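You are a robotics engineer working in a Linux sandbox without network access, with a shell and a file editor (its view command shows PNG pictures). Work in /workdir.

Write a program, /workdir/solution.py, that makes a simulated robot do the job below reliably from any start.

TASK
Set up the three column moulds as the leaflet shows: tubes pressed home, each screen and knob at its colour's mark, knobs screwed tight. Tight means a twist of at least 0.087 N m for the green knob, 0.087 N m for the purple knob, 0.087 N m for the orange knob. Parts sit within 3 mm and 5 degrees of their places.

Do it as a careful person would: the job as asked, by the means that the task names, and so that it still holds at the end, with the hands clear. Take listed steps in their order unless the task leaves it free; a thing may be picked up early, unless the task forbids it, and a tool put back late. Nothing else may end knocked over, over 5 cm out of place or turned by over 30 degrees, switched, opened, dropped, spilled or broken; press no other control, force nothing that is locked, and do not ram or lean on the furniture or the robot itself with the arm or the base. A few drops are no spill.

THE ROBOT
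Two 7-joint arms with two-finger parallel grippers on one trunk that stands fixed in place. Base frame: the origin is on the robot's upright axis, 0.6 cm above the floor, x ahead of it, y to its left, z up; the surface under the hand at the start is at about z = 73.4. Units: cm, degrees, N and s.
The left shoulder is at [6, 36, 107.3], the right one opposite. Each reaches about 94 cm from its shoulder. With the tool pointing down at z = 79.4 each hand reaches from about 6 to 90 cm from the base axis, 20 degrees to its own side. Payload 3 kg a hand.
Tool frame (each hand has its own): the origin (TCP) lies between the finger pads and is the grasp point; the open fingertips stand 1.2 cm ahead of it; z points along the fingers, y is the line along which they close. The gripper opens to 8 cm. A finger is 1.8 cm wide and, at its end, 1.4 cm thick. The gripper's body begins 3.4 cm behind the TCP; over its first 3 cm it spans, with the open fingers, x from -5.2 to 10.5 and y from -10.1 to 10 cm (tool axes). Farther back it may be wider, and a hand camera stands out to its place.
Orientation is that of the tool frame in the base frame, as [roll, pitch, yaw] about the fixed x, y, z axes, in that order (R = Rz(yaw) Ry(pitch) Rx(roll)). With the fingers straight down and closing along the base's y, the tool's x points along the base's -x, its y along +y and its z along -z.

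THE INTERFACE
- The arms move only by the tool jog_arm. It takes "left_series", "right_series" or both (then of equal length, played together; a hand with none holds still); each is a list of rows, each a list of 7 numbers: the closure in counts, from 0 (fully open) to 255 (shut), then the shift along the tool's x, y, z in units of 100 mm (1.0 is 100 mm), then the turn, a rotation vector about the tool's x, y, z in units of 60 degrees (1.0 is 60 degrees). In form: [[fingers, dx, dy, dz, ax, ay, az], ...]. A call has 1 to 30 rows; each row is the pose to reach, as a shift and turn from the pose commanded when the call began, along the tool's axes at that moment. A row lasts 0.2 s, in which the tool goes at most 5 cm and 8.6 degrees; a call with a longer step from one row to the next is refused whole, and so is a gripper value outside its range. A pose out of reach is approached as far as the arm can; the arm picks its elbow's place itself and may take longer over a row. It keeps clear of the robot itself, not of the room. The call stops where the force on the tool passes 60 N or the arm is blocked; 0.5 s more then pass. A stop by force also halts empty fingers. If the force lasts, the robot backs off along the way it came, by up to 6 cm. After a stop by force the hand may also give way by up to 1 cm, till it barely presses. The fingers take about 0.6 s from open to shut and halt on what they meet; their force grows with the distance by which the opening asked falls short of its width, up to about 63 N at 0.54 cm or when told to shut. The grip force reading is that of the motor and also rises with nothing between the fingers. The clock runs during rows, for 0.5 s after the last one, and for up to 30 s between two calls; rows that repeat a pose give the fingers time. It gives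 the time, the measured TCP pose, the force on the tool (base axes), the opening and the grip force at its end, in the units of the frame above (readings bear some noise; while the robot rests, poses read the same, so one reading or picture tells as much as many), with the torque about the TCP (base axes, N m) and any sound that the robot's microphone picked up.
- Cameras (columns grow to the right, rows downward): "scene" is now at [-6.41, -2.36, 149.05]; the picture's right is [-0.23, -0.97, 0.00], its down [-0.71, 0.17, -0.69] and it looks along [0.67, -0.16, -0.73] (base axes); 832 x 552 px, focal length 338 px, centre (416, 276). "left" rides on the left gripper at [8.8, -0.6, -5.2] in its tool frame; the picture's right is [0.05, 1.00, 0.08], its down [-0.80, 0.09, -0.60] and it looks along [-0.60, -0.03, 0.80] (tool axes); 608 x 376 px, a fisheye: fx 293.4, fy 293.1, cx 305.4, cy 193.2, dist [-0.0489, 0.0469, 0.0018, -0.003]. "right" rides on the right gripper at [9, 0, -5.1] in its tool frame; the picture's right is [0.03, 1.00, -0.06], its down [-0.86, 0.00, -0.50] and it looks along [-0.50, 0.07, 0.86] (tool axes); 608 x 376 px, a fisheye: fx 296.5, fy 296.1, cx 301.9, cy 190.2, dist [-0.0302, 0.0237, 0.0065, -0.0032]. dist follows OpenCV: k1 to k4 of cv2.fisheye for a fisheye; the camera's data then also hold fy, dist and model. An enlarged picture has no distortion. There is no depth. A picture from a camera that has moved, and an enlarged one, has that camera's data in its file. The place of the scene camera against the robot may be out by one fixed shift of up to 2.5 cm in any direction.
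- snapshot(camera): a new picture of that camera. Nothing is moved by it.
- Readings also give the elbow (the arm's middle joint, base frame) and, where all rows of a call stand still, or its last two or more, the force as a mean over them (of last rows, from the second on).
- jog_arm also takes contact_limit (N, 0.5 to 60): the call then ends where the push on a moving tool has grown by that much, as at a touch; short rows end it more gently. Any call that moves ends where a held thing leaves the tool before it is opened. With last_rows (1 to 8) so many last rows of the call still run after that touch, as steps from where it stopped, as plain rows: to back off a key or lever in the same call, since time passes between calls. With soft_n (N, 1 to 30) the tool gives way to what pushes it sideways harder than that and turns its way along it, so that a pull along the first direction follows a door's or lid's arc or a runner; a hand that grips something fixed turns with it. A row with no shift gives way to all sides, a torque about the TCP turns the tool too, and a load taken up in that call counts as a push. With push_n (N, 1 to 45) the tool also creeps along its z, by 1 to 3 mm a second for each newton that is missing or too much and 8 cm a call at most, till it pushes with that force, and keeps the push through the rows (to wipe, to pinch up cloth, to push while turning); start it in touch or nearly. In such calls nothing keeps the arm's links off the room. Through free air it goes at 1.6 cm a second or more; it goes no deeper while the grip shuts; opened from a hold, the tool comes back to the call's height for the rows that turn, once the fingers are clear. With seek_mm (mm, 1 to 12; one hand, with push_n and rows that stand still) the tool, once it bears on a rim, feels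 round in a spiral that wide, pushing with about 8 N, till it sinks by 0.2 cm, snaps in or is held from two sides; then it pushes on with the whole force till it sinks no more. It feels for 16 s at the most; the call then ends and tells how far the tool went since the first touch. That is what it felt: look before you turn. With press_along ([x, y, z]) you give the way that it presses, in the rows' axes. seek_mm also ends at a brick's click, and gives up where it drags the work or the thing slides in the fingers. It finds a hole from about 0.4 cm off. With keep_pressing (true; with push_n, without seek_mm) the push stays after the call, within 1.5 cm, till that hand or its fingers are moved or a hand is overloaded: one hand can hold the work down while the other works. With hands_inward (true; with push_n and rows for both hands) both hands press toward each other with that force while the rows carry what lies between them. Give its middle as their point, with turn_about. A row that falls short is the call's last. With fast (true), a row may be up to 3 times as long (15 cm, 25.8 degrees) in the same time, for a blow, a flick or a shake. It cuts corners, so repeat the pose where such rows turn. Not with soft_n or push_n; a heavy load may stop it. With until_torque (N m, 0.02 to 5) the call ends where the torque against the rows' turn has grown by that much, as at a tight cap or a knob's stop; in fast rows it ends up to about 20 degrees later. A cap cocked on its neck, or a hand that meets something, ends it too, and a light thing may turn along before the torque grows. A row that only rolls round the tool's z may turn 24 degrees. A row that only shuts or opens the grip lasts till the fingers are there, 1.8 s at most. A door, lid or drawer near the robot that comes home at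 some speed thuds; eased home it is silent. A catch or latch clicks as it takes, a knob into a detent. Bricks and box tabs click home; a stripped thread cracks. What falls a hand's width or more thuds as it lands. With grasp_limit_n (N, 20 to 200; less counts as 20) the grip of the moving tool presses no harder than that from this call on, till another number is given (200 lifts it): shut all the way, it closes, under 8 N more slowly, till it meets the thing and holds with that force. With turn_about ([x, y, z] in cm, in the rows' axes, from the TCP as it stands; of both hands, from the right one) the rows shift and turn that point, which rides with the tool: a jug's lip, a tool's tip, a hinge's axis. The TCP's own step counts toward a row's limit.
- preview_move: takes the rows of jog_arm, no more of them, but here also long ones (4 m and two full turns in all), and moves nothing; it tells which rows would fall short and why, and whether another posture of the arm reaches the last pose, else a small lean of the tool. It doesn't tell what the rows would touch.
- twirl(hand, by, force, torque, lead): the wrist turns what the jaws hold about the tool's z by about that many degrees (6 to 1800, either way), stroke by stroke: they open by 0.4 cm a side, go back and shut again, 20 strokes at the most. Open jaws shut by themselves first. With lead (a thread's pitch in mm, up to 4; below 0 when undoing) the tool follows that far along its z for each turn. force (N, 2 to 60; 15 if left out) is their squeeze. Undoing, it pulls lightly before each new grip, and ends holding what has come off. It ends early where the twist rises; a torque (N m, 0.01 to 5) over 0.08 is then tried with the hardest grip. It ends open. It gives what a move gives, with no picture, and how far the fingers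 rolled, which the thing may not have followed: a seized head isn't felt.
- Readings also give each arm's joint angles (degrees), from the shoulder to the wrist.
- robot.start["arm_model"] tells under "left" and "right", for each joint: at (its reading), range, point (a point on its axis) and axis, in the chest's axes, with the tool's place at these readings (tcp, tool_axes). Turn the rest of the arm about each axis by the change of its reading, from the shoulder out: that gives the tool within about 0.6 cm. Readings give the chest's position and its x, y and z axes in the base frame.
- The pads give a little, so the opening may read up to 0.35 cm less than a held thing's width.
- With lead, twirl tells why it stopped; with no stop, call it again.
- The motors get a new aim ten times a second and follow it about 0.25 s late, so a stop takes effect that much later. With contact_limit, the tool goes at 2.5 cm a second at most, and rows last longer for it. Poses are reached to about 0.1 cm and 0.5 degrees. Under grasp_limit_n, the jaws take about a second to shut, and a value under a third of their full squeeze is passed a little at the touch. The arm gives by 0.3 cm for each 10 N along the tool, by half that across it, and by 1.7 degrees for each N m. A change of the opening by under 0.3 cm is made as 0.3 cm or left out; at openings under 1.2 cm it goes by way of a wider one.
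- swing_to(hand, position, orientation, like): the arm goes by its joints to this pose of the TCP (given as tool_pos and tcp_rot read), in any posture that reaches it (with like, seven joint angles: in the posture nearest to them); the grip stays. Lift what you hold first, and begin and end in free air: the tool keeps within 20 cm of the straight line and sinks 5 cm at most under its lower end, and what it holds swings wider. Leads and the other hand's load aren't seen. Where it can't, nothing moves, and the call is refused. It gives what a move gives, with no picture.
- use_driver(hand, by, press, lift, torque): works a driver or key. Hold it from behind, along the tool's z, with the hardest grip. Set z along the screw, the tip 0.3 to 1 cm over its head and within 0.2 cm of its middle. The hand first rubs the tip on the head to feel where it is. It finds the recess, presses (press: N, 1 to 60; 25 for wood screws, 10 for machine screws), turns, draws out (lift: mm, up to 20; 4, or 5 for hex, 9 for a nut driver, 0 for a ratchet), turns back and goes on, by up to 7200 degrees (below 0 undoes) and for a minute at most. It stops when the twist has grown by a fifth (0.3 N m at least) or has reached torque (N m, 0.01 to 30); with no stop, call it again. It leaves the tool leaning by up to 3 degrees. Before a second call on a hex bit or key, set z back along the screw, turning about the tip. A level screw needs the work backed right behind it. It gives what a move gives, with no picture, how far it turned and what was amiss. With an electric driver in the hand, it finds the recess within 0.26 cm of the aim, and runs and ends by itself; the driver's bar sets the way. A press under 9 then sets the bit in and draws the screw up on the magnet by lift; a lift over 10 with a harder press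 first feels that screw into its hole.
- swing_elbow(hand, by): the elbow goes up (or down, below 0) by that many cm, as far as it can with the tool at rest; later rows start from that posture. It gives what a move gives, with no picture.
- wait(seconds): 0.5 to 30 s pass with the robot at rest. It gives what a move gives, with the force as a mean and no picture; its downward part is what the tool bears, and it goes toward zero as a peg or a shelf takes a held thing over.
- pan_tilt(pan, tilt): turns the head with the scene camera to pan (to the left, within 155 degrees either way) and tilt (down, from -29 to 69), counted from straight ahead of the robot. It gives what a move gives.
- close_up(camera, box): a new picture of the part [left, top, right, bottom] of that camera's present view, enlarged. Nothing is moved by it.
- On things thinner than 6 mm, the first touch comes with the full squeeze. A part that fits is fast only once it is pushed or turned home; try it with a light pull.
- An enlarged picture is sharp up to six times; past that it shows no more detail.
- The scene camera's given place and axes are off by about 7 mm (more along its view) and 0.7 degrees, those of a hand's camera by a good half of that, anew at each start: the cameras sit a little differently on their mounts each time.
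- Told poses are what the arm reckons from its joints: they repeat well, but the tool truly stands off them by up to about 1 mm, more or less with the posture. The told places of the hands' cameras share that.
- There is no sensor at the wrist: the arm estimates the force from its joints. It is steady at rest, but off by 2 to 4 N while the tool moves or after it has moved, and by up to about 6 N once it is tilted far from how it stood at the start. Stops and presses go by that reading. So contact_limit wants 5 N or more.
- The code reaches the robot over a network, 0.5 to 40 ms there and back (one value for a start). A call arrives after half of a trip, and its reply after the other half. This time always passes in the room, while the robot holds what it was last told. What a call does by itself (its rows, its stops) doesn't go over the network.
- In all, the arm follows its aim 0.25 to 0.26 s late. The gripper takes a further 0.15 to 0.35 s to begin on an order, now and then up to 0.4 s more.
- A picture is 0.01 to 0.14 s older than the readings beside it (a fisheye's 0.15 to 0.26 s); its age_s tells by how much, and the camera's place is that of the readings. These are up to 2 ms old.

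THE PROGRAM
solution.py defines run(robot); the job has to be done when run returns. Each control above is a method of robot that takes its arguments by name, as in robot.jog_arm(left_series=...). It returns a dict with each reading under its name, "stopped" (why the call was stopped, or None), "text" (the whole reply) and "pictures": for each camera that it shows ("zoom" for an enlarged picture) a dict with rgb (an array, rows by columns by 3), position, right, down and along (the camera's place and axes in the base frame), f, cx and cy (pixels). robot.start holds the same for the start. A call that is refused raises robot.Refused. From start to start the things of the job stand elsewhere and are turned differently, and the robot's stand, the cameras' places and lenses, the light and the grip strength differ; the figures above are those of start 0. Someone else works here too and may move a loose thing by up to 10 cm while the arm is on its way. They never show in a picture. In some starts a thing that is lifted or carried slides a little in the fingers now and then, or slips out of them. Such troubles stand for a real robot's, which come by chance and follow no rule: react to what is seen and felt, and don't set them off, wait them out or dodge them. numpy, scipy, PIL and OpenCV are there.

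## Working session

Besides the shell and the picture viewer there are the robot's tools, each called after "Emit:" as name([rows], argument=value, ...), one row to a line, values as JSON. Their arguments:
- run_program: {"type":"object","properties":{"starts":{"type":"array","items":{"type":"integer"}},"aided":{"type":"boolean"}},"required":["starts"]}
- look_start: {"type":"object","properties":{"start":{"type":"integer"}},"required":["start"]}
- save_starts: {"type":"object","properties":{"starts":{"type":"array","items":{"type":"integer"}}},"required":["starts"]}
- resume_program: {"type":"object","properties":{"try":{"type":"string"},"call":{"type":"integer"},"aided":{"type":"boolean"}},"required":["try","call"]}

Start 0 reads:
t: 0.0
left_tool_pos: [62.05, 25.82, 103.83]
left_tcp_rot: [180.0, 0.0, 179.9]
left_ft_force: [0.0, 0.0, 0.0]
left_wrist_torque: [0.0, 0.0, 0.0]
left_finger_gap: 8.02
left_grip_force: 0.1
left_joint angles: [6.6, 5.5, 3.8, 116.6, -0.4, 57.9, 10.5]
left_elbow: [17.11, 34.22, 137.99]
right_tool_pos: [56.21, -17.74, 102.08]
right_tcp_rot: [180.0, 0.0, 180.0]
right_ft_force: [0.0, 0.0, 0.0]
right_wrist_torque: [0.0, 0.0, 0.0]
right_finger_gap: 8.02
right_grip_force: 0.0
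right_joint angles: [15.6, 0.9, 4.4, 125.3, -0.1, 53.8, 20.1]
right_elbow: [14.21, -33.0, 138.8]
chest position: [-0.02, 0.01, 107.29]
chest axes: [[1.0, -0.0001, 0.0], [0.0001, 1.0, 0.0], [0.0, 0.0, 1.0]]
head pan, tilt: [-13.3, 46.7]
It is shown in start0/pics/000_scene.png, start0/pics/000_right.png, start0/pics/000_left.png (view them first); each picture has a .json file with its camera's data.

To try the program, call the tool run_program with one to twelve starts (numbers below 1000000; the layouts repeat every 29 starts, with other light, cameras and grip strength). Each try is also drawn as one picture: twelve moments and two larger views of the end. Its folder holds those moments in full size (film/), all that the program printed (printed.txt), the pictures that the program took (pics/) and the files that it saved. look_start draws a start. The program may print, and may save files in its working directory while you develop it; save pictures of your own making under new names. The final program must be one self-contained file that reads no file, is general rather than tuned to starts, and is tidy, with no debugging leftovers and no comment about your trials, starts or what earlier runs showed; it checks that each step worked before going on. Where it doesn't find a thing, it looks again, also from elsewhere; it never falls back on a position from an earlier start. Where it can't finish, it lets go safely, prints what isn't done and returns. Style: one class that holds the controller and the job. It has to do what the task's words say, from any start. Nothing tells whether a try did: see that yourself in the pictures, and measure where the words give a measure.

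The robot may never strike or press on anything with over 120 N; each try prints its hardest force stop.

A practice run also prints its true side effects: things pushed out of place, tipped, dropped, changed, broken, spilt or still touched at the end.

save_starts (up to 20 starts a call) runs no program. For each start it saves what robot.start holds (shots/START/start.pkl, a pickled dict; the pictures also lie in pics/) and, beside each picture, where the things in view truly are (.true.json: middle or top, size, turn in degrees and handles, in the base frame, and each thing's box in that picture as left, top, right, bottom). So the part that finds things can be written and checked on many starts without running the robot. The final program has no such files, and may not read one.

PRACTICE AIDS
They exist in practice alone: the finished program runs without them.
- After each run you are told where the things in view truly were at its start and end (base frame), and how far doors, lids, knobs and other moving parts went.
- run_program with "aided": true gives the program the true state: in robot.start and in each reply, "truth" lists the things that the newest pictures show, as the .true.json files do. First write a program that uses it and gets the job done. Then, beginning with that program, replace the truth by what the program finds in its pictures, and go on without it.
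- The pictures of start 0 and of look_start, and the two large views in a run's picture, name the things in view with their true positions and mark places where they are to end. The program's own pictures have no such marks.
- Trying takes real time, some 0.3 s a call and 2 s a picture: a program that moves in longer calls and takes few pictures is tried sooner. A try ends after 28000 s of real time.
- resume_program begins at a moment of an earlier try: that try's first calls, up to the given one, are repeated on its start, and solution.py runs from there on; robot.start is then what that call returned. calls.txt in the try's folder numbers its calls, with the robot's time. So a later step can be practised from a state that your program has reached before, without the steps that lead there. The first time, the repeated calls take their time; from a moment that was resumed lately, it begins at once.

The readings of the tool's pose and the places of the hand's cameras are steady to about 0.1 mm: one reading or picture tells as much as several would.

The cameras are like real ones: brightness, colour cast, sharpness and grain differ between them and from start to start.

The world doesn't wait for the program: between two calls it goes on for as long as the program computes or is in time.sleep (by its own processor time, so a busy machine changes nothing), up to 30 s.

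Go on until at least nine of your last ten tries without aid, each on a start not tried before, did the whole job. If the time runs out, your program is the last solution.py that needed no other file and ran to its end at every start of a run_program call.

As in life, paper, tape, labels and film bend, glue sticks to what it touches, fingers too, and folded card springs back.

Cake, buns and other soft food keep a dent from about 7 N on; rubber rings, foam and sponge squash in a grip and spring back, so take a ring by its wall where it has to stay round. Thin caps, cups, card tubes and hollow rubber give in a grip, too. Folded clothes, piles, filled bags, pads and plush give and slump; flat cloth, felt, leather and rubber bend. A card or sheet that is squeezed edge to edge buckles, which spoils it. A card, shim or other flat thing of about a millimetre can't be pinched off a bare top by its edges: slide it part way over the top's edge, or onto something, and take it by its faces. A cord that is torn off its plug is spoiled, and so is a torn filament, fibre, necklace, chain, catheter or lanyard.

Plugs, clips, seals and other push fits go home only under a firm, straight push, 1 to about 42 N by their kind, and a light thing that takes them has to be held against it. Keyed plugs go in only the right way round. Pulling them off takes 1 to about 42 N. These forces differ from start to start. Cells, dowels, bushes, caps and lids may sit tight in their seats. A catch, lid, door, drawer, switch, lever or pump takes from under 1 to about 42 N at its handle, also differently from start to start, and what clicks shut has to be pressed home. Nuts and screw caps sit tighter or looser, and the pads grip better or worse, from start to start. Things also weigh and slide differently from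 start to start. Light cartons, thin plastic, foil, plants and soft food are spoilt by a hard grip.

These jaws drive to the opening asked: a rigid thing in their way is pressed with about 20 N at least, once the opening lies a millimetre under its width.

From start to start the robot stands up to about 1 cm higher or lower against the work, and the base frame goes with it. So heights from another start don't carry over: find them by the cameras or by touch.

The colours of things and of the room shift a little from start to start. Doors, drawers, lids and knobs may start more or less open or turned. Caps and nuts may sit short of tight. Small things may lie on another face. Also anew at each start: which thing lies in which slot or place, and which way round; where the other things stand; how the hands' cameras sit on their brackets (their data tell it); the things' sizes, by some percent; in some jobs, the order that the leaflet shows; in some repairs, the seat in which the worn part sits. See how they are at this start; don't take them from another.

```bash
cd /workdir; ls -laR . | head -50; for f in start0/pics/*.json; do echo $f; cat $f; echo; done; nproc; free -g; python3 -c "import cv2, scipy, numpy; print(cv2.__version__, scipy.__version__, numpy.__version__)"
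```

```text
.:
total 16
drwxr-xr-x  4 agent agent 4096 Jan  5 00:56 .
drwxr-xr-x 22 root  root  4096 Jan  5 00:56 ..
drwxr-xr-x  2 agent agent 4096 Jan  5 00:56 pics
drwxr-xr-x  3 agent agent 4096 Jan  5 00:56 start0

./pics:
total 8
drwxr-xr-x 2 agent agent 4096 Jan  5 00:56 .
drwxr-xr-x 4 agent agent 4096 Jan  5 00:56 ..

./start0:
total 12
drwxr-xr-x 3 agent agent 4096 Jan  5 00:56 .
drwxr-xr-x 4 agent agent 4096 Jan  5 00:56 ..
drwxr-xr-x 2 agent agent 4096 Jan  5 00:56 pics

./start0/pics:
total 1424
drwxr-xr-x 2 agent agent   4096 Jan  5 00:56 .
drwxr-xr-x 3 agent agent   4096 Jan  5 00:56 ..
-rw-r--r-- 1 agent agent    270 Jan  1  1970 000_left.json
-rw-r--r-- 1 agent agent 326010 Jan  1  1970 000_left.png
-rw-r--r-- 1 agent agent    275 Jan  1  1970 000_right.json
-rw-r--r-- 1 agent agent 357049 Jan  1  1970 000_right.png
-rw-r--r-- 1 agent agent    196 Jan  1  1970 000_scene.json
-rw-r--r-- 1 agent agent 749017 Jan  1  1970 000_scene.png
start0/pics/000_left.json
{"position": [53.2, 25.2, 109.09], "right": [-0.0467, 0.996, -0.0751], "down": [0.799, 0.0824, 0.5957], "along": [0.5996, -0.0322, -0.7996], "f": 293.4, "cx": 305.4, "cy": 193.2, "fy": 293.1, "dist": [-0.0489, 0.0469, 0.0018, -0.003], "model": "fisheye", "age_s": 0.215}
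start0/pics/000_right.json
{"position": [47.13, -17.73, 107.26], "right": [-0.0305, 0.9978, 0.0588], "down": [0.8635, -0.0034, 0.5044], "along": [0.5034, 0.0663, -0.8614], "f": 296.5, "cx": 301.9, "cy": 190.2, "fy": 296.1, "dist": [-0.0302, 0.0237, 0.0065, -0.0032], "model": "fisheye", "age_s": 0.189}
start0/pics/000_scene.json
{"position": [-6.41, -2.36, 149.05], "right": [-0.2295, -0.9733, 0.0], "down": [-0.7083, 0.1671, -0.6858], "along": [0.6675, -0.1574, -0.7278], "f": 337.5, "cx": 416.0, "cy": 276.0, "age_s": 0.04}
2
               total        used        free      shared  buff/cache   available
Mem:               3           0           3           0           0           3
Swap:              0           0           0
4.12.0 1.16.1 2.3.5
```

View /workdir/start0/pics/000_scene.png

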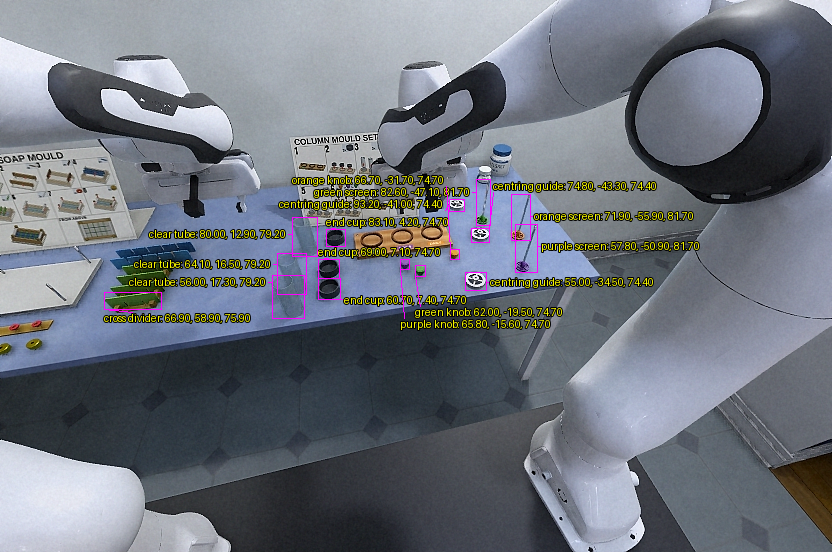

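View /workdir/start0/pics/000_right.png

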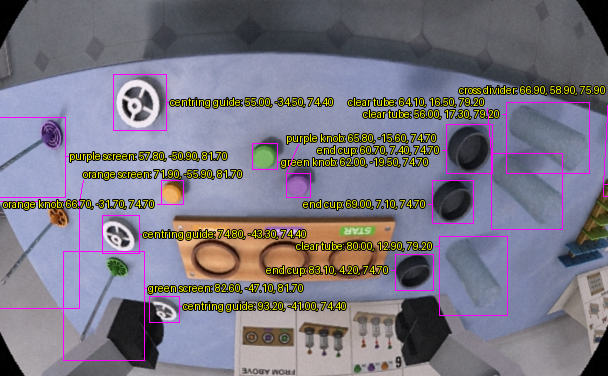

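View /workdir/start0/pics/000_left.png

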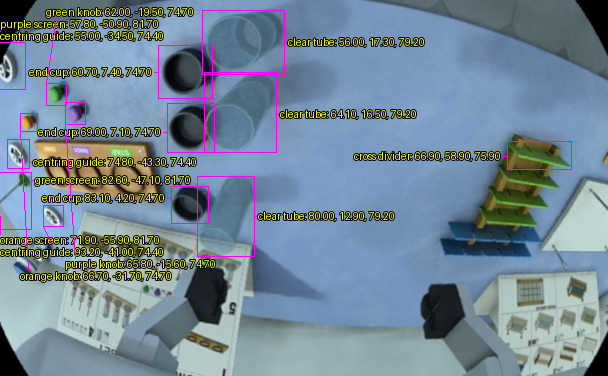

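Emit:
save_starts(starts=[0,1,2,3,4,5,6,7,8,9,10,11,12,13,14,15,16,17,18,19])

```text
shots/0: start.pkl, pics/000_scene.true.json, pics/000_right.true.json, pics/000_left.true.json
shots/1: start.pkl, pics/000_scene.true.json, pics/000_right.true.json, pics/000_left.true.json
shots/2: start.pkl, pics/000_scene.true.json, pics/000_right.true.json, pics/000_left.true.json
shots/3: start.pkl, pics/000_scene.true.json, pics/000_right.true.json, pics/000_left.true.json
shots/4: start.pkl, pics/000_scene.true.json, pics/000_right.true.json, pics/000_left.true.json
shots/5: start.pkl, pics/000_scene.true.json, pics/000_right.true.json, pics/000_left.true.json
shots/6: start.pkl, pics/000_scene.true.json, pics/000_right.true.json, pics/000_left.true.json
shots/7: start.pkl, pics/000_scene.true.json, pics/000_right.true.json, pics/000_left.true.json
shots/8: start.pkl, pics/000_scene.true.json, pics/000_right.true.json, pics/000_left.true.json
shots/9: start.pkl, pics/000_scene.true.json, pics/000_right.true.json, pics/000_left.true.json
shots/10: start.pkl, pics/000_scene.true.json, pics/000_right.true.json, pics/000_left.true.json
shots/11: start.pkl, pics/000_scene.true.json, pics/000_right.true.json, pics/000_left.true.json
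shots/12: start.pkl, pics/000_scene.true.json, pics/000_right.true.json, pics/000_left.true.json
shots/13: start.pkl, pics/000_scene.true.json, pics/000_right.true.json, pics/000_left.true.json
shots/14: start.pkl, pics/000_scene.true.json, pics/000_right.true.json, pics/000_left.true.json
shots/15: start.pkl, pics/000_scene.true.json, pics/000_right.true.json, pics/000_left.true.json
shots/16: start.pkl, pics/000_scene.true.json, pics/000_right.true.json, pics/000_left.true.json
shots/17: start.pkl, pics/000_scene.true.json, pics/000_right.true.json, pics/000_left.true.json
shots/18: start.pkl, pics/000_scene.true.json, pics/000_right.true.json, pics/000_left.true.json
shots/19: start.pkl, pics/000_scene.true.json, pics/000_right.true.json, pics/000_left.true.json
```

```bash
cd /workdir; ls -R shots/0; cat shots/0/pics/*scene*.true.json
```

```text
shots/0:
pics
start.pkl

shots/0/pics:
000_left.json
000_left.png
000_left.true.json
000_right.json
000_right.png
000_right.true.json
000_scene.json
000_scene.png
000_scene.true.json
{"time_s": 0.0, "things": [{"name": "end cup", "centre": [60.7, 7.4, 74.7], "size": [5.8, 5.8, 2.6], "yaw": -93.0, "tilt": 0, "foot_top_z": [73.4, 76.0], "box": [318, 278, 340, 299]}, {"name": "green screen", "centre": [82.6, -47.1, 81.7], "size": [4.3, 4.3, 16.6], "yaw": -81.0, "tilt": 0, "foot_top_z": [73.4, 90.0], "box": [476, 179, 490, 225]}, {"name": "centring guide", "centre": [55.0, -34.5, 74.4], "size": [5.8, 5.8, 2.0], "yaw": -122.0, "tilt": 0, "foot_top_z": [73.4, 75.4], "box": [465, 272, 486, 290]}, {"name": "end cup", "centre": [69.0, 7.1, 74.7], "size": [5.8, 5.8, 2.6], "yaw": -121.0, "tilt": 0, "foot_top_z": [73.4, 76.0], "box": [318, 259, 339, 278]}, {"name": "purple screen", "centre": [57.8, -50.9, 81.7], "size": [4.3, 4.3, 16.6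], "yaw": -63.0, "tilt": 0, "foot_top_z": [73.4, 90.0], "box": [515, 224, 537, 272]}, {"name": "centring guide", "centre": [74.8, -43.3, 74.4], "size": [5.8, 5.8, 2.0], "yaw": -104.0, "tilt": 0, "foot_top_z": [73.4, 75.4], "box": [471, 228, 489, 242]}, {"name": "end cup", "centre": [83.1, 4.2, 74.7], "size": [5.8, 5.8, 2.6], "yaw": -95.0, "tilt": 0, "foot_top_z": [73.4, 76.0], "box": [326, 229, 345, 246]}, {"name": "orange screen", "centre": [71.9, -55.9, 81.7], "size": [4.3, 4.3, 16.6], "yaw": -124.0, "tilt": 0, "foot_top_z": [73.4, 90.0], "box": [511, 194, 530, 240]}, {"name": "centring guide", "centre": [93.2, -41.0, 74.4], "size": [5.8, 5.8, 2.0], "yaw": -120.0, "tilt": 0, "foot_top_z": [73.4, 75.4], "box": [449, 199, 464, 211]}, {"name": "clear tube", "centre": [56.0, 17.3, 79.2], "size": [5.0, 5.0, 11.6], "yaw": -91.0, "tilt": 0, "foot_top_z": [73.4, 85.0], "box": [272, 275, 304, 318]}, {"name": "green knob", "centre": [62.0, -19.5, 74.7], "size": [2.8, 2.8, 2.5], "yaw": -64.0, "tilt": 0, "foot_top_z": [73.4, 75.9], "box": [415, 265, 425, 276]}, {"name": "clear tube", "centre": [64.1, 16.5, 79.2], "size": [5.0, 5.0, 11.6], "yaw": -109.0, "tilt": 0, "foot_top_z": [73.4, 85.0], "box": [277, 253, 306, 294]}, {"name": "purple knob", "centre": [65.8, -15.6, 74.7], "size": [2.8, 2.8, 2.5], "yaw": -111.0, "tilt": 0, "foot_top_z": [73.4, 75.9], "box": [400, 259, 409, 269]}, {"name": "clear tube", "centre": [80.0, 12.9, 79.2], "size": [5.0, 5.0, 11.6], "yaw": -91.0, "tilt": 0, "foot_top_z": [73.4, 85.0], "box": [292, 217, 317, 256]}, {"name": "orange knob", "centre": [66.7, -31.7, 74.7], "size": [2.8, 2.8, 2.5], "yaw": -75.0, "tilt": 0, "foot_top_z": [73.4, 75.9], "box": [450, 249, 459, 259]}, {"name": "cross divider", "centre": [66.9, 58.9, 75.9], "size": [12.0, 0.3, 4.1],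 "yaw": -91.0, "tilt": 0, "foot_top_z": [73.9, 78.0], "box": [104, 292, 161, 309]}]}
```

```bash
cd /workdir; ls; python3 -c "
import pickle
d=pickle.load(open('shots/0/start.pkl','rb'))
for k,v in d.items():
    if k=='pictures':
        for c,p in v.items(): print(c,{kk:(vv if kk!='rgb' else vv.shape) for kk,vv in p.items()})
    else: print(k,v)
"
python3 -c "
from PIL import Image
W=Image.new('RGB',(832*2,552*3))
for i in range(6):
    W.paste(Image.open(f'shots/{i+1}/pics/000_scene.png'),((i%2)*832,(i//2)*552))
W.save('/tmp/m.png')
"
```

```text
pics
shots
start0
stopped None
text t: 0.0
left_tool_pos: [62.05, 25.82, 103.83]
left_tcp_rot: [180.0, 0.0, 179.9]
left_ft_force: [0.0, 0.0, 0.0]
left_wrist_torque: [0.0, 0.0, 0.0]
left_finger_gap: 8.02
left_grip_force: 0.1
left_joint angles: [6.6, 5.5, 3.8, 116.6, -0.4, 57.9, 10.5]
left_elbow: [17.11, 34.22, 137.99]
right_tool_pos: [56.21, -17.74, 102.08]
right_tcp_rot: [180.0, 0.0, 180.0]
right_ft_force: [0.0, 0.0, 0.0]
right_wrist_torque: [0.0, 0.0, 0.0]
right_finger_gap: 8.02
right_grip_force: 0.0
right_joint angles: [15.6, 0.9, 4.4, 125.3, -0.1, 53.8, 20.1]
right_elbow: [14.21, -33.0, 138.8]
chest position: [-0.02, 0.01, 107.29]
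chest axes: [[1.0, -0.0001, 0.0], [0.0001, 1.0, 0.0], [0.0, 0.0, 1.0]]
head pan, tilt: [-13.3, 46.7]
t 0.0
left_tool_pos [62.05, 25.82, 103.83]
left_tcp_rot [180.0, 0.0, 179.9]
left_ft_force [0.0, 0.0, 0.0]
left_wrist_torque [0.0, 0.0, 0.0]
left_finger_gap 8.02
left_grip_force 0.1
left_joint angles [6.6, 5.5, 3.8, 116.6, -0.4, 57.9, 10.5]
left_elbow [17.11, 34.22, 137.99]
right_tool_pos [56.21, -17.74, 102.08]
right_tcp_rot [180.0, 0.0, 180.0]
right_ft_force [0.0, 0.0, 0.0]
right_wrist_torque [0.0, 0.0, 0.0]
right_finger_gap 8.02
right_grip_force 0.0
right_joint angles [15.6, 0.9, 4.4, 125.3, -0.1, 53.8, 20.1]
right_elbow [14.21, -33.0, 138.8]
chest position [-0.02, 0.01, 107.29]
chest axes [[1.0, -0.0001, 0.0], [0.0001, 1.0, 0.0], [0.0, 0.0, 1.0]]
head pan, tilt [-13.3, 46.7]
scene {'position': array([ -6.41,  -2.36, 149.05]), 'right': array([-0.2295, -0.9733,  0.    ]), 'down': array([-0.7083,  0.1671, -0.6858]), 'along': array([ 0.6675, -0.1574, -0.7278]), 'f': 337.5, 'cx': 416.0, 'cy': 276.0, 'age_s': 0.04, 'rgb': (552, 832, 3)}
right {'position': array([ 47.13, -17.73, 107.26]), 'right': array([-0.0305,  0.9978,  0.0588]), 'down': array([ 0.8635, -0.0034,  0.5044]), 'along': array([ 0.5034,  0.0663, -0.8614]), 'f': 296.5, 'cx': 301.9, 'cy': 190.2, 'fy': 296.1, 'dist': array([-0.0302,  0.0237,  0.0065, -0.0032]), 'model': 'fisheye', 'age_s': 0.189, 'rgb': (376, 608, 3)}
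left {'position': array([ 53.2 ,  25.2 , 109.09]), 'right': array([-0.0467,  0.996 , -0.0751]), 'down': array([0.799 , 0.0824, 0.5957]), 'along': array([ 0.5996, -0.0322, -0.7996]), 'f': 293.4, 'cx': 305.4, 'cy': 193.2, 'fy': 293.1, 'dist': array([-0.0489,  0.0469,  0.0018, -0.003 ]), 'model': 'fisheye', 'age_s': 0.215, 'rgb': (376, 608, 3)}
arm_model {'left': {'at': [6.58, 5.53, 3.8, 116.6, -0.4, 57.85, 10.52], 'range': [[-164.0, 164.0], [-99.0, 99.0], [-164.0, 164.0], [6.0, 174.0], [-164.0, 164.0], [-33.0, 179.0], [-209.0, 119.0]], 'point': [[6.0, 36.0, 0.0], [6.0, 36.0, 0.0], [9.03, 35.65, 31.45], [17.1, 34.17, 30.66], [53.4, 27.45, 17.23], [53.4, 27.45, 17.23], [62.05, 25.83, 6.53]], 'axis': [[0.0, 0.0, -1.0], [0.1145, 0.9934, 0.0], [-0.0958, 0.011, -0.9953], [0.1797, 0.9837, -0.0064], [-0.8325, 0.1556, 0.5318], [0.1834, 0.983, -0.0005], [-0.0003, 0.0005, 1.0]], 'slides': [False, False, False, False, False, False, False], 'tcp': [62.05, 25.83, -3.47], 'tool_axes': [[-1.0, 0.0009, -0.0003], [0.0009, 1.0, -0.0005], [0.0003, -0.0005, -1.0]]}, 'right': {'at': [15.61, 0.87, 4.41, 125.27, -0.11, 53.82, 20.09], 'range': [[-164.0, 164.0], [-99.0, 99.0], [-164.0, 164.0], [6.0, 174.0], [-164.0, 164.0], [-33.0, 179.0], [-209.0, 119.0]], 'point': [[6.0, -36.0, 0.0], [6.0, -36.0, 0.0], [6.46, -35.87, 31.6], [14.21, -33.05, 31.47], [47.92, -20.75, 15.48], [47.92, -20.75, 15.48], [56.19, -17.73, 4.79]], 'axis': [[0.0, 0.0, 1.0], [-0.269, 0.9631, 0.0], [0.0147, 0.0041, 0.9999], [-0.3422, 0.9396, 0.0012], [0.7585, 0.277, -0.5898], [-0.3432, 0.9393, -0.0003], [0.0007, -0.0001, -1.0]], 'slides': [False, False, False, False, False, False, False], 'tcp': [56.2, -17.73, -5.21], 'tool_axes': [[-1.0, 0.0004, -0.0007], [0.0004, 1.0, -0.0001], [0.0007, -0.0001, -1.0]]}}
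```

View /tmp/m.png

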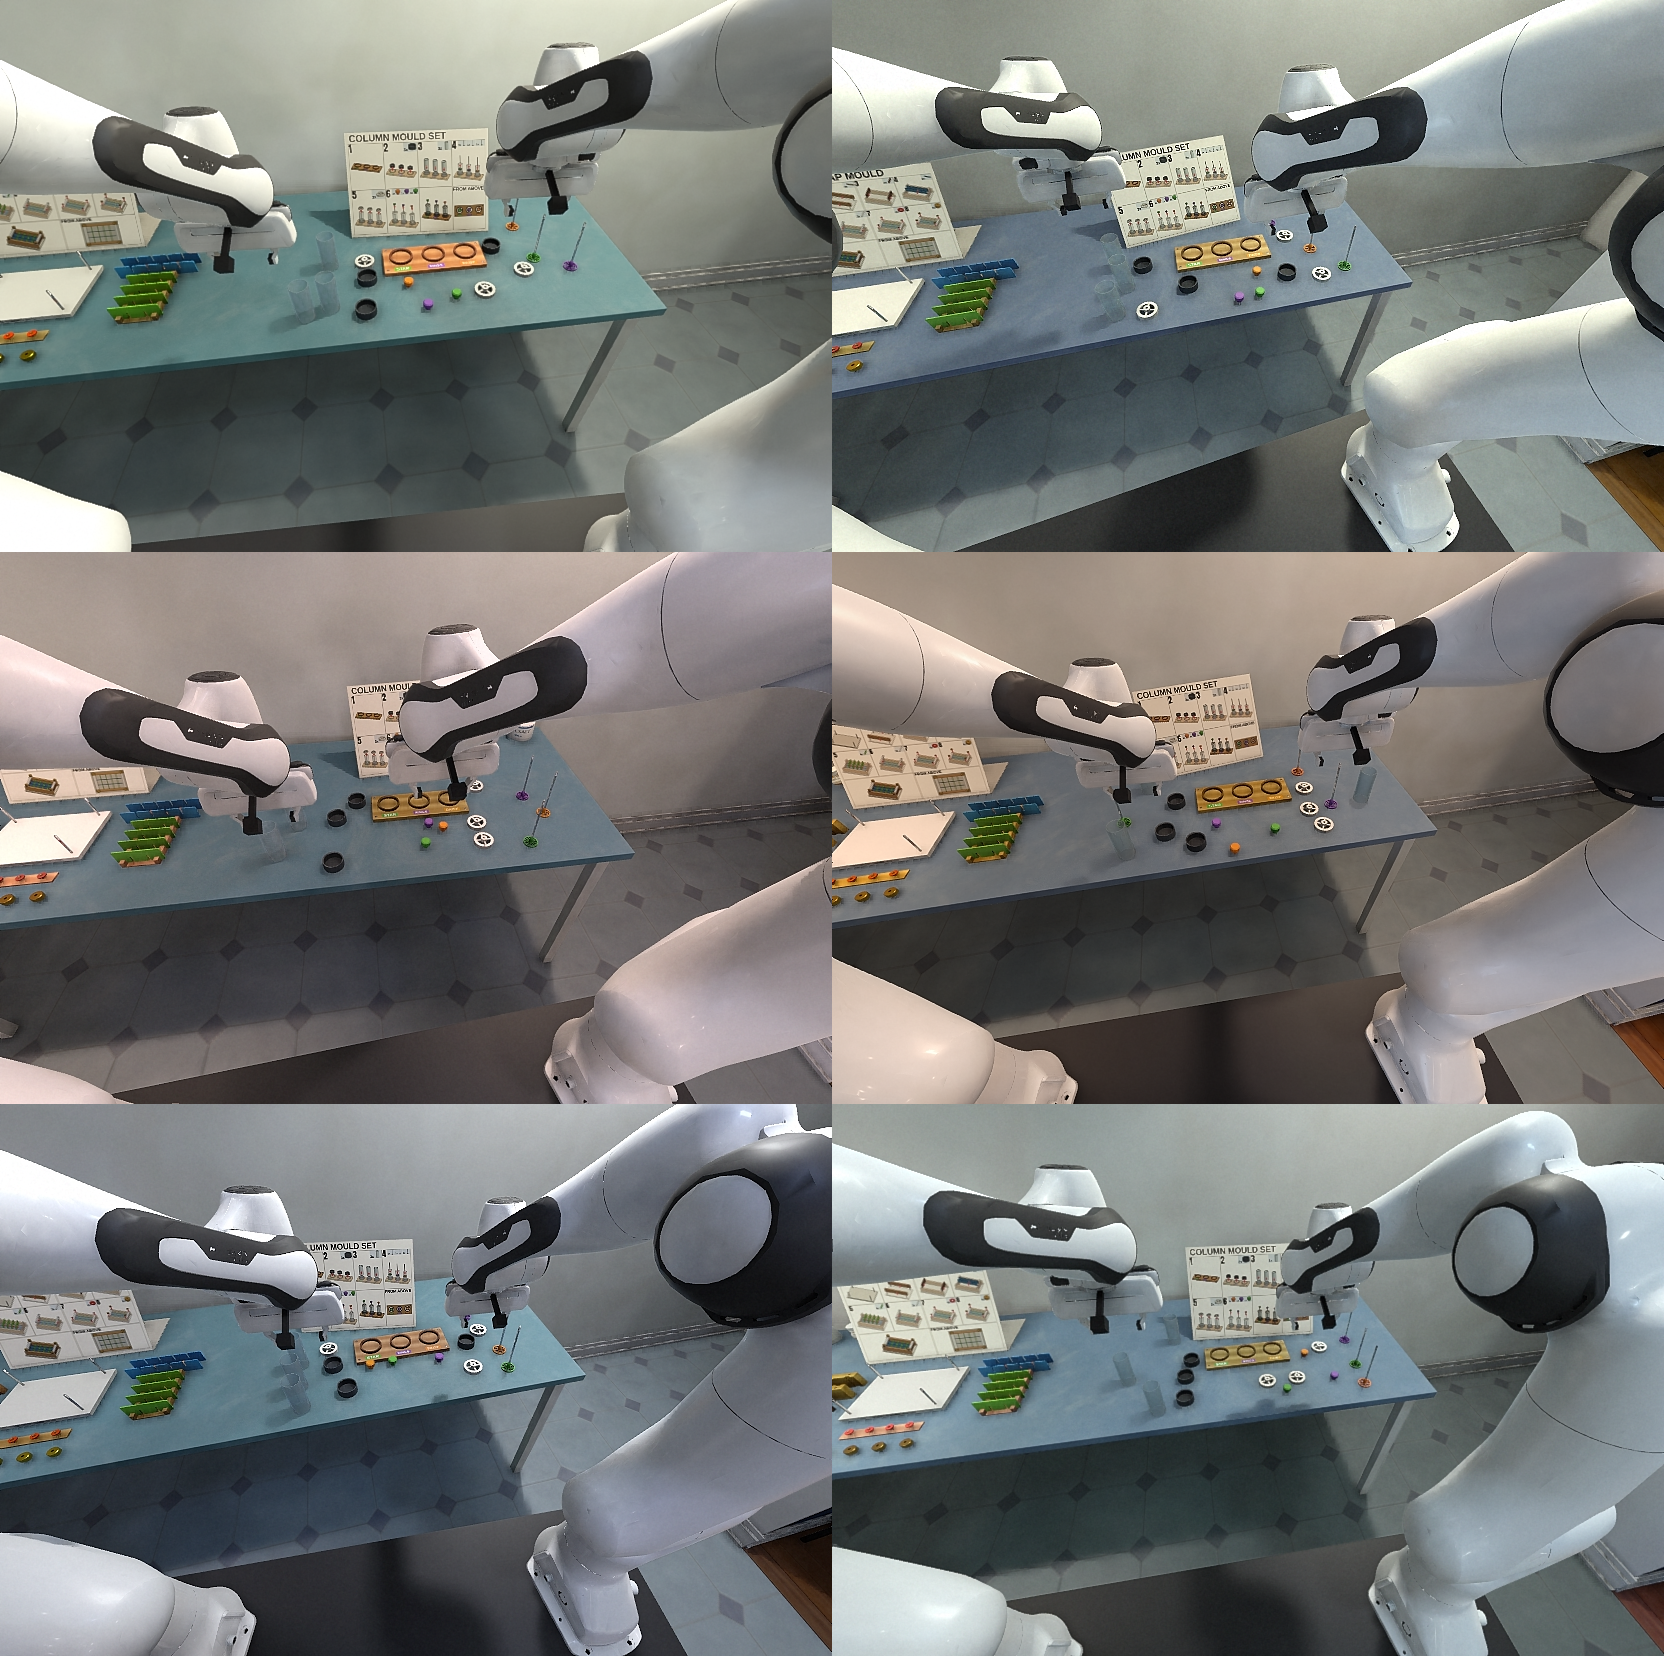

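```bash
cd /workdir; cat > solution.py <<'EOF'
import numpy as np
def run(robot):
    print([a for a in dir(robot) if not a.startswith('_')])
    for box in ([335,120,500,245],[340,140,420,190],[415,135,495,190],[340,185,420,240],[415,180,495,240],[375,230,505,280],[345,245,445,325],[500,210,600,285],[280,225,350,325],[440,255,540,305]):
        r=robot.close_up(camera='scene',box=box)
        p=r['pictures']['zoom']
        print({k:(v if k!='rgb' else v.shape) for k,v in p.items()})
    print(r.keys())
    print(r['text'])
    print(r.get('truth'))
    print(robot.start.get('truth'))
    r=robot.close_up(camera='right',box=[200,100,400,300])
    p=r['pictures']['zoom']
    print({k:(v if k!='rgb' else v.shape) for k,v in p.items()})
    print({k:(v if k!='rgb' else v.shape) for k,v in robot.start['pictures']['right'].items()})
EOF
```

```text
(no output)
```

Emit:
run_program(starts=[1], aided=true)

```text
start 1: the program ran to its end; ended at 1 s after 11 calls; force stops 0; side effects: none; picture: runs/002_start1/film.png
truly, at the start (base frame, cm): end cup middle [62.9, 4.6, 75.0], turned -106.0 degrees; green screen middle [79.5, -43.7, 81.5], turned -117.0 degrees; centring guide middle [67.4, -26.6, 74.7], turned -63.0 degrees; end cup middle [85.0, -32.3, 75.0], turned -96.0 degrees; purple screen middle [75.0, -52.9, 81.5], turned -85.0 degrees; centring guide middle [74.4, -39.2, 74.7], turned -81.0 degrees; end cup middle [74.5, 4.4, 75.0], turned -90.0 degrees; orange screen middle [95.2, -41.7, 81.5], turned -39.0 degrees; centring guide middle [81.8, 5.1, 74.7], turned -86.0 degrees; clear tube middle [62.9, 19.6, 79.2], turned -73.0 degrees; green knob middle [66.0, -18.7, 75.0], turned -113.0 degrees; clear tube middle [65.3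, 13.7, 79.2], turned -98.0 degrees; purple knob middle [63.0, -10.9, 75.0], turned -69.0 degrees; clear tube middle [81.6, 14.9, 79.2], turned -124.0 degrees; orange knob middle [71.6, -6.7, 75.0], turned -129.0 degrees; cross divider middle [66.2, 60.7, 76.2], turned -87.0 degrees
truly, at the end (base frame, cm): end cup middle [62.9, 4.6, 75.0], turned -106.0 degrees; green screen middle [79.5, -43.7, 81.5], turned -117.0 degrees; centring guide middle [67.4, -26.6, 74.7], turned -63.0 degrees; end cup middle [85.0, -32.3, 75.0], turned -96.0 degrees; purple screen middle [75.0, -52.9, 81.5], turned -85.0 degrees; centring guide middle [74.4, -39.2, 74.7], turned -81.0 degrees; end cup middle [74.5, 4.4, 75.0], turned -90.0 degrees; orange screen middle [95.2, -41.7, 81.5], turned -39.0 degrees; centring guide middle [81.8, 5.1, 74.7], turned -86.0 degrees; clear tube middle [62.9, 19.6, 79.2], turned -73.0 degrees; green knob middle [66.0, -18.7, 75.0], turned -113.0 degrees; clear tube middle [65.3, 13.7, 79.2], turned -98.0 degrees; purple knob middle [63.0, -10.9, 75.0], turned -69.0 degrees; clear tube middle [81.6, 14.9, 79.2], turned -124.0 degrees; orange knob middle [71.6, -6.7, 75.0], turned -129.0 degrees; cross divider middle [66.2, 60.7, 76.2], turned -87.0 degrees
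'foot_top_z': [73.8, 89.2]}, {'name': 'centring guide', 'centre': [67.4, -26.6, 74.7], 'size': [5.4, 5.4, 1.9], 'yaw': -63.0, 'tilt': 0, 'foot_top_z': [73.8, 75.7]}, {'name': 'end cup', 'centre': [85.0, -32.3, 75.0], 'size': [5.4, 5.4, 2.4], 'yaw': -96.0, 'tilt': 0, 'foot_top_z': [73.8, 76.2]}, {'name': 'purple screen', 'centre': [75.0, -52.9, 81.5], 'size': [4.0, 4.0, 15.4], 'yaw': -85.0, 'tilt': 0, 'foot_top_z': [73.8, 89.2]}, {'name': 'centring guide', 'centre': [74.4, -39.2, 74.7], 'size': [5.4, 5.4, 1.9], 'yaw': -81.0, 'tilt': 0, 'foot_top_z': [73.8, 75.7]}, {'name': 'end cup', 'centre': [74.5, 4.4, 75.0], 'size': [5.4, 5.4, 2.4], 'yaw': -90.0, 'tilt': 0, 'foot_top_z': [73.8, 76.2]}, {'name': 'orange screen', 'centre': [95.2, -41.7, 81.5], 'size': [4.0, 4.0, 15.4], 'yaw': -39.0, 'tilt': 0, 'foot_top_z': [73.8, 89.2]}, {'name': 'centring guide', 'centre': [81.8, 5.1, 74.7], 'size': [5.4, 5.4, 1.9], 'yaw': -86.0, 'tilt': 0, 'foot_top_z': [73.8, 75.7]}, {'name': 'clear tube', 'centre': [62.9, 19.6, 79.2], 'size': [4.7, 4.7, 10.7], 'yaw': -73.0, 'tilt': 0, 'foot_top_z': [73.8, 84.6]}, {'name': 'green knob', 'centre': [66.0, -18.7, 75.0], 'size': [2.6, 2.6, 2.3], 'yaw': -113.0, 'tilt': 0, 'foot_top_z': [73.8, 76.1]}, {'name': 'clear tube', 'centre': [65.3, 13.7, 79.2], 'size': [4.7, 4.7, 10.7], 'yaw': -98.0, 'tilt': 0, 'foot_top_z': [73.8, 84.6]}, {'name': 'purple knob', 'centre': [63.0, -10.9, 75.0], 'size': [2.6, 2.6, 2.3], 'yaw': -69.0, 'tilt': 0, 'foot_top_z': [73.8, 76.1]}, {'name': 'clear tube', 'centre': [81.6, 14.9, 79.2], 'size': [4.7, 4.7, 10.7], 'yaw': -124.0, 'tilt': 0, 'foot_top_z': [73.8, 84.6]}, {'name': 'orange knob', 'centre': [71.6, -6.7, 75.0], 'size': [2.6, 2.6, 2.3], 'yaw': -129.0, 'tilt': 0, 'foot_top_z': [73.8, 76.1]}, {'name': 'cross divider', 'centre':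 [66.2, 60.7, 76.2], 'size': [11.5, 0.3, 3.9], 'yaw': -87.0, 'tilt': 0, 'foot_top_z': [74.3, 78.2]}]
{'position': array([ 48.95, -29.73, 110.62]), 'right': array([-0.028 ,  0.9988, -0.0381]), 'down': array([0.7983, 0.0452, 0.6005]), 'along': array([ 0.6016, -0.0136, -0.7987]), 'f': 793.9, 'cx': 315.5, 'cy': 273.5, 'age_s': 0.204, 'rgb': (608, 608, 3)}
{'position': array([ 48.94, -29.73, 110.61]), 'right': array([-0.0278,  0.9989, -0.038 ]), 'down': array([0.7984, 0.0451, 0.6005]), 'along': array([ 0.6016, -0.0137, -0.7987]), 'f': 290.6, 'cx': 303.5, 'cy': 190.9, 'fy': 290.3, 'dist': array([-0.0573,  0.042 ,  0.0029, -0.0022]), 'model': 'fisheye', 'age_s': 0.196, 'rgb': (376, 608, 3)}
```

```bash
cd /workdir; ls runs/002_start1 runs/002_start1/pics; head -c 5000 runs/002_start1/printed.txt; cat runs/002_start1/calls.txt
```

```text
runs/002_start1:
calls.txt
film
film.png
pics
printed.txt
solution.py

runs/002_start1/pics:
000_left.json
000_left.png
000_right.json
000_right.png
000_scene.json
000_scene.png
001_zoom.json
001_zoom.png
002_zoom.json
002_zoom.png
003_zoom.json
003_zoom.png
004_zoom.json
004_zoom.png
005_zoom.json
005_zoom.png
006_zoom.json
006_zoom.png
007_zoom.json
007_zoom.png
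008_zoom.json
008_zoom.png
009_zoom.json
009_zoom.png
010_zoom.json
010_zoom.png
011_zoom.json
011_zoom.png
['Refused', 'start']
{'position': array([ -5.68,  -1.06, 149.82]), 'right': array([-0.0976, -0.9952,  0.    ]), 'down': array([-0.6724,  0.066 , -0.7372]), 'along': array([ 0.7337, -0.072 , -0.6756]), 'f': 1754.5, 'cx': 409.4, 'cy': 688.9, 'age_s': 0.042, 'rgb': (552, 832, 3)}
{'position': array([ -5.68,  -1.05, 149.82]), 'right': array([-0.0976, -0.9952,  0.    ]), 'down': array([-0.6724,  0.066 , -0.7372]), 'along': array([ 0.7337, -0.072 , -0.6756]), 'f': 4131.9, 'cx': 790.4, 'cy': 1430.4, 'age_s': 0.026, 'rgb': (552, 832, 3)}
{'position': array([ -5.68,  -1.05, 149.82]), 'right': array([-0.0976, -0.9952,  0.    ]), 'down': array([-0.6724,  0.0659, -0.7372]), 'along': array([ 0.7337, -0.072 , -0.6756]), 'f': 3987.4, 'cx': 24.6, 'cy': 1415.1, 'age_s': 0.042, 'rgb': (552, 832, 3)}
{'position': array([ -5.68,  -1.05, 149.82]), 'right': array([-0.0976, -0.9952,  0.    ]), 'down': array([-0.6724,  0.0659, -0.7372]), 'along': array([ 0.7337, -0.072 , -0.6756]), 'f': 3987.4, 'cx': 777.3, 'cy': 913.3, 'age_s': 0.049, 'rgb': (552, 832, 3)}
{'position': array([ -5.68,  -1.05, 149.82]), 'right': array([-0.0976, -0.9952,  0.    ]), 'down': array([-0.6724,  0.0659, -0.7372]), 'along': array([ 0.7337, -0.072 , -0.6756]), 'f': 3655.2, 'cx': 57.2, 'cy': 883.2, 'age_s': 0.033, 'rgb': (552, 832, 3)}
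{'position': array([ -5.68,  -1.06, 149.82]), 'right': array([-0.0976, -0.9952,  0.    ]), 'down': array([-0.6724,  0.066 , -0.7372]), 'along': array([ 0.7337, -0.072 , -0.6756]), 'f': 2542.7, 'cx': 262.4, 'cy': 410.4, 'age_s': 0.026, 'rgb': (552, 832, 3)}
{'position': array([ -5.68,  -1.06, 149.82]), 'right': array([-0.0976, -0.9952,  0.    ]), 'down': array([-0.6724,  0.066 , -0.7372]), 'along': array([ 0.7337, -0.072 , -0.6756]), 'f': 2741.4, 'cx': 560.9, 'cy': 213.9, 'age_s': 0.033, 'rgb': (552, 832, 3)}
{'position': array([ -5.68,  -1.05, 149.82]), 'right': array([-0.0976, -0.9952,  0.    ]), 'down': array([-0.6724,  0.0659, -0.7372]), 'along': array([ 0.7337, -0.072 , -0.6756]), 'f': 2924.1, 'cx': -570.2, 'cy': 485.8, 'age_s': 0.05, 'rgb': (552, 832, 3)}
{'position': array([ -5.68,  -1.05, 149.82]), 'right': array([-0.0976, -0.9952,  0.    ]), 'down': array([-0.6724,  0.0659, -0.7372]), 'along': array([ 0.7337, -0.072 , -0.6756]), 'f': 2193.1, 'cx': 973.5, 'cy': 281.5, 'age_s': 0.033, 'rgb': (552, 832, 3)}
{'position': array([ -5.68,  -1.05, 149.82]), 'right': array([-0.0976, -0.9952,  0.    ]), 'down': array([-0.6724,  0.066 , -0.7372]), 'along': array([ 0.7337, -0.072 , -0.6756]), 'f': 3305.5, 'cx': -199.7, 'cy': 242.7, 'age_s': 0.05, 'rgb': (552, 832, 3)}
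dict_keys(['stopped', 'text', '8.32 times; it has an f, cx and cy of its own', 'truth', 'pictures'])
8.32 times; it has an f, cx and cy of its own
[{'name': 'end cup', 'centre': [62.9, 4.6, 75.0], 'size': [5.4, 5.4, 2.4], 'yaw': -106.0, 'tilt': 0, 'foot_top_z': [73.8, 76.2]}, {'name': 'green screen', 'centre': [79.5, -43.7, 81.5], 'size': [4.0, 4.0, 15.4], 'yaw': -117.0, 'tilt': 0, 'foot_top_z': [73.8, 89.2]}, {'name': 'centring guide', 'centre': [67.4, -26.6, 74.7], 'size': [5.4, 5.4, 1.9], 'yaw': -63.0, 'tilt': 0, 'foot_top_z': [73.8, 75.7]}, {'name': 'end cup', 'centre': [85.0, -32.3, 75.0], 'size': [5.4, 5.4, 2.4], 'yaw': -96.0, 'tilt': 0, 'foot_top_z': [73.8, 76.2]}, {'name': 'purple screen', 'centre': [75.0, -52.9, 81.5], 'size': [4.0, 4.0, 15.4], 'yaw': -85.0, 'tilt': 0, 'foot_top_z': [73.8, 89.2]}, {'name': 'centring guide', 'centre': [74.4, -39.2, 74.7], 'size': [5.4, 5.4, 1.9], 'yaw': -81.0, 'tilt': 0, 'foot_top_z': [73.8, 75.7]}, {'name': 'end cup', 'centre': [74.5, 4.4, 75.0], 'size': [5.4, 5.4, 2.4], 'yaw': -90.0, 'tilt': 0, 'foot_top_z': [73.8, 76.2]}, {'name': 'orange screen', 'centre': [95.2, -41.7, 81.5], 'size': [4.0, 4.0, 15.4], 'yaw': -39.0, 'tilt': 0, 'foot_top_z': [73.8, 89.2]}, {'name': 'centring guide', 'centre': [81.8, 5.1, 74.7], 'size': [5.4, 5.4, 1.9], 'yaw': -86.0, 'tilt': 0, 'foot_top_z': [73.8, 75.7]}, {'name': 'clear tube', 'centre': [62.9, 19.6, 79.2], 'size': [4.7, 4.7, 10.7], 'yaw': -73.0, 'tilt': 0, 'foot_top_z': [73.8, 84.6]}, {'name': 'green knob', 'centre': [66.0, -18.7, 75.0], 'size': [2.6, 2.6, 2.3], 'yaw': -113.0, 'tilt': 0, 'foot_top_z': [73.8, 76.1]}, {'name': 'clear tube', 'centre': [65.3, 13.7, 79.2], 'size': [4.7, 4.7, 10.7], 'yaw': -98.0, 'tilt': 0, 'foot_top_z': [73.8, 84.6]}, {'name': 'purple knob', 'centre': [63.0, -10.9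, 75.0], 'size': [2.6, 2.6, 2.3], 'yaw': -69.0, 'tilt': 0, 'foot_top_z': [73.8, 76.1]}, {'name': 'clear tube', 'centre': [81.6, 14.9, 79.2], 'size': [4.7, 4.7, 10.7], 'yaw': -124.0, 'tilt': 0, 'foot_top_z': [73.8, 84.6]}, {'name': 'orange knob', 'centre': [71.6, -6.7, 75.0], 'size': [2.6, 2.6, 2.3], 'yaw': -129.0, 'tilt': 0, 'foot_top_z': [73.8, 76.1]}, {'name': 'cross divider', 'centre': [66.2, 60.7, 76.2], 'size': [11.5, 0.3, 3.9], 'yaw': -87.0, 'tilt': 0, 'foot_top_z': [74.3, 78.2]}]
[{'name': 'end cup', 'centre': [62.9, 4.6, 75.0], 'size': [5.4, 5.4, 2.4], 'yaw': -106.0, 'tilt': 0, 'foot_top_z': [1 0.1 s close_up
2 0.1 s close_up
3 0.2 s close_up
4 0.2 s close_up
5 0.2 s close_up
6 0.3 s close_up
7 0.3 s close_up
8 0.4 s close_up
9 0.5 s close_up
10 0.5 s close_up
11 0.5 s close_up
```

```bash
cd /workdir; mkdir -p tools; cat > tools/mont.py <<'EOF'
import sys
from PIL import Image
# usage: mont.py out cols scale files...
out=sys.argv[1]; cols=int(sys.argv[2]); sc=float(sys.argv[3]); fs=sys.argv[4:]
ims=[Image.open(f).convert('RGB') for f in fs]
ims=[i.resize((int(i.width*sc),int(i.height*sc)),Image.LANCZOS) for i in ims]
w=max(i.width for i in ims); h=max(i.height for i in ims)
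W=Image.new('RGB',(w*cols,h*((len(ims)+cols-1)//cols)))
for k,i in enumerate(ims): W.paste(i,((k%cols)*w,(k//cols)*h))
W.save(out)
EOF
P=runs/002_start1/pics; python3 tools/mont.py /tmp/a.png 2 1 $P/00[2-5]_zoom.png;  python3 tools/mont.py /tmp/b.png 2 1 $P/00[6-9]_zoom.png $P/01[01]_zoom.png
```

```text
(no output)
```

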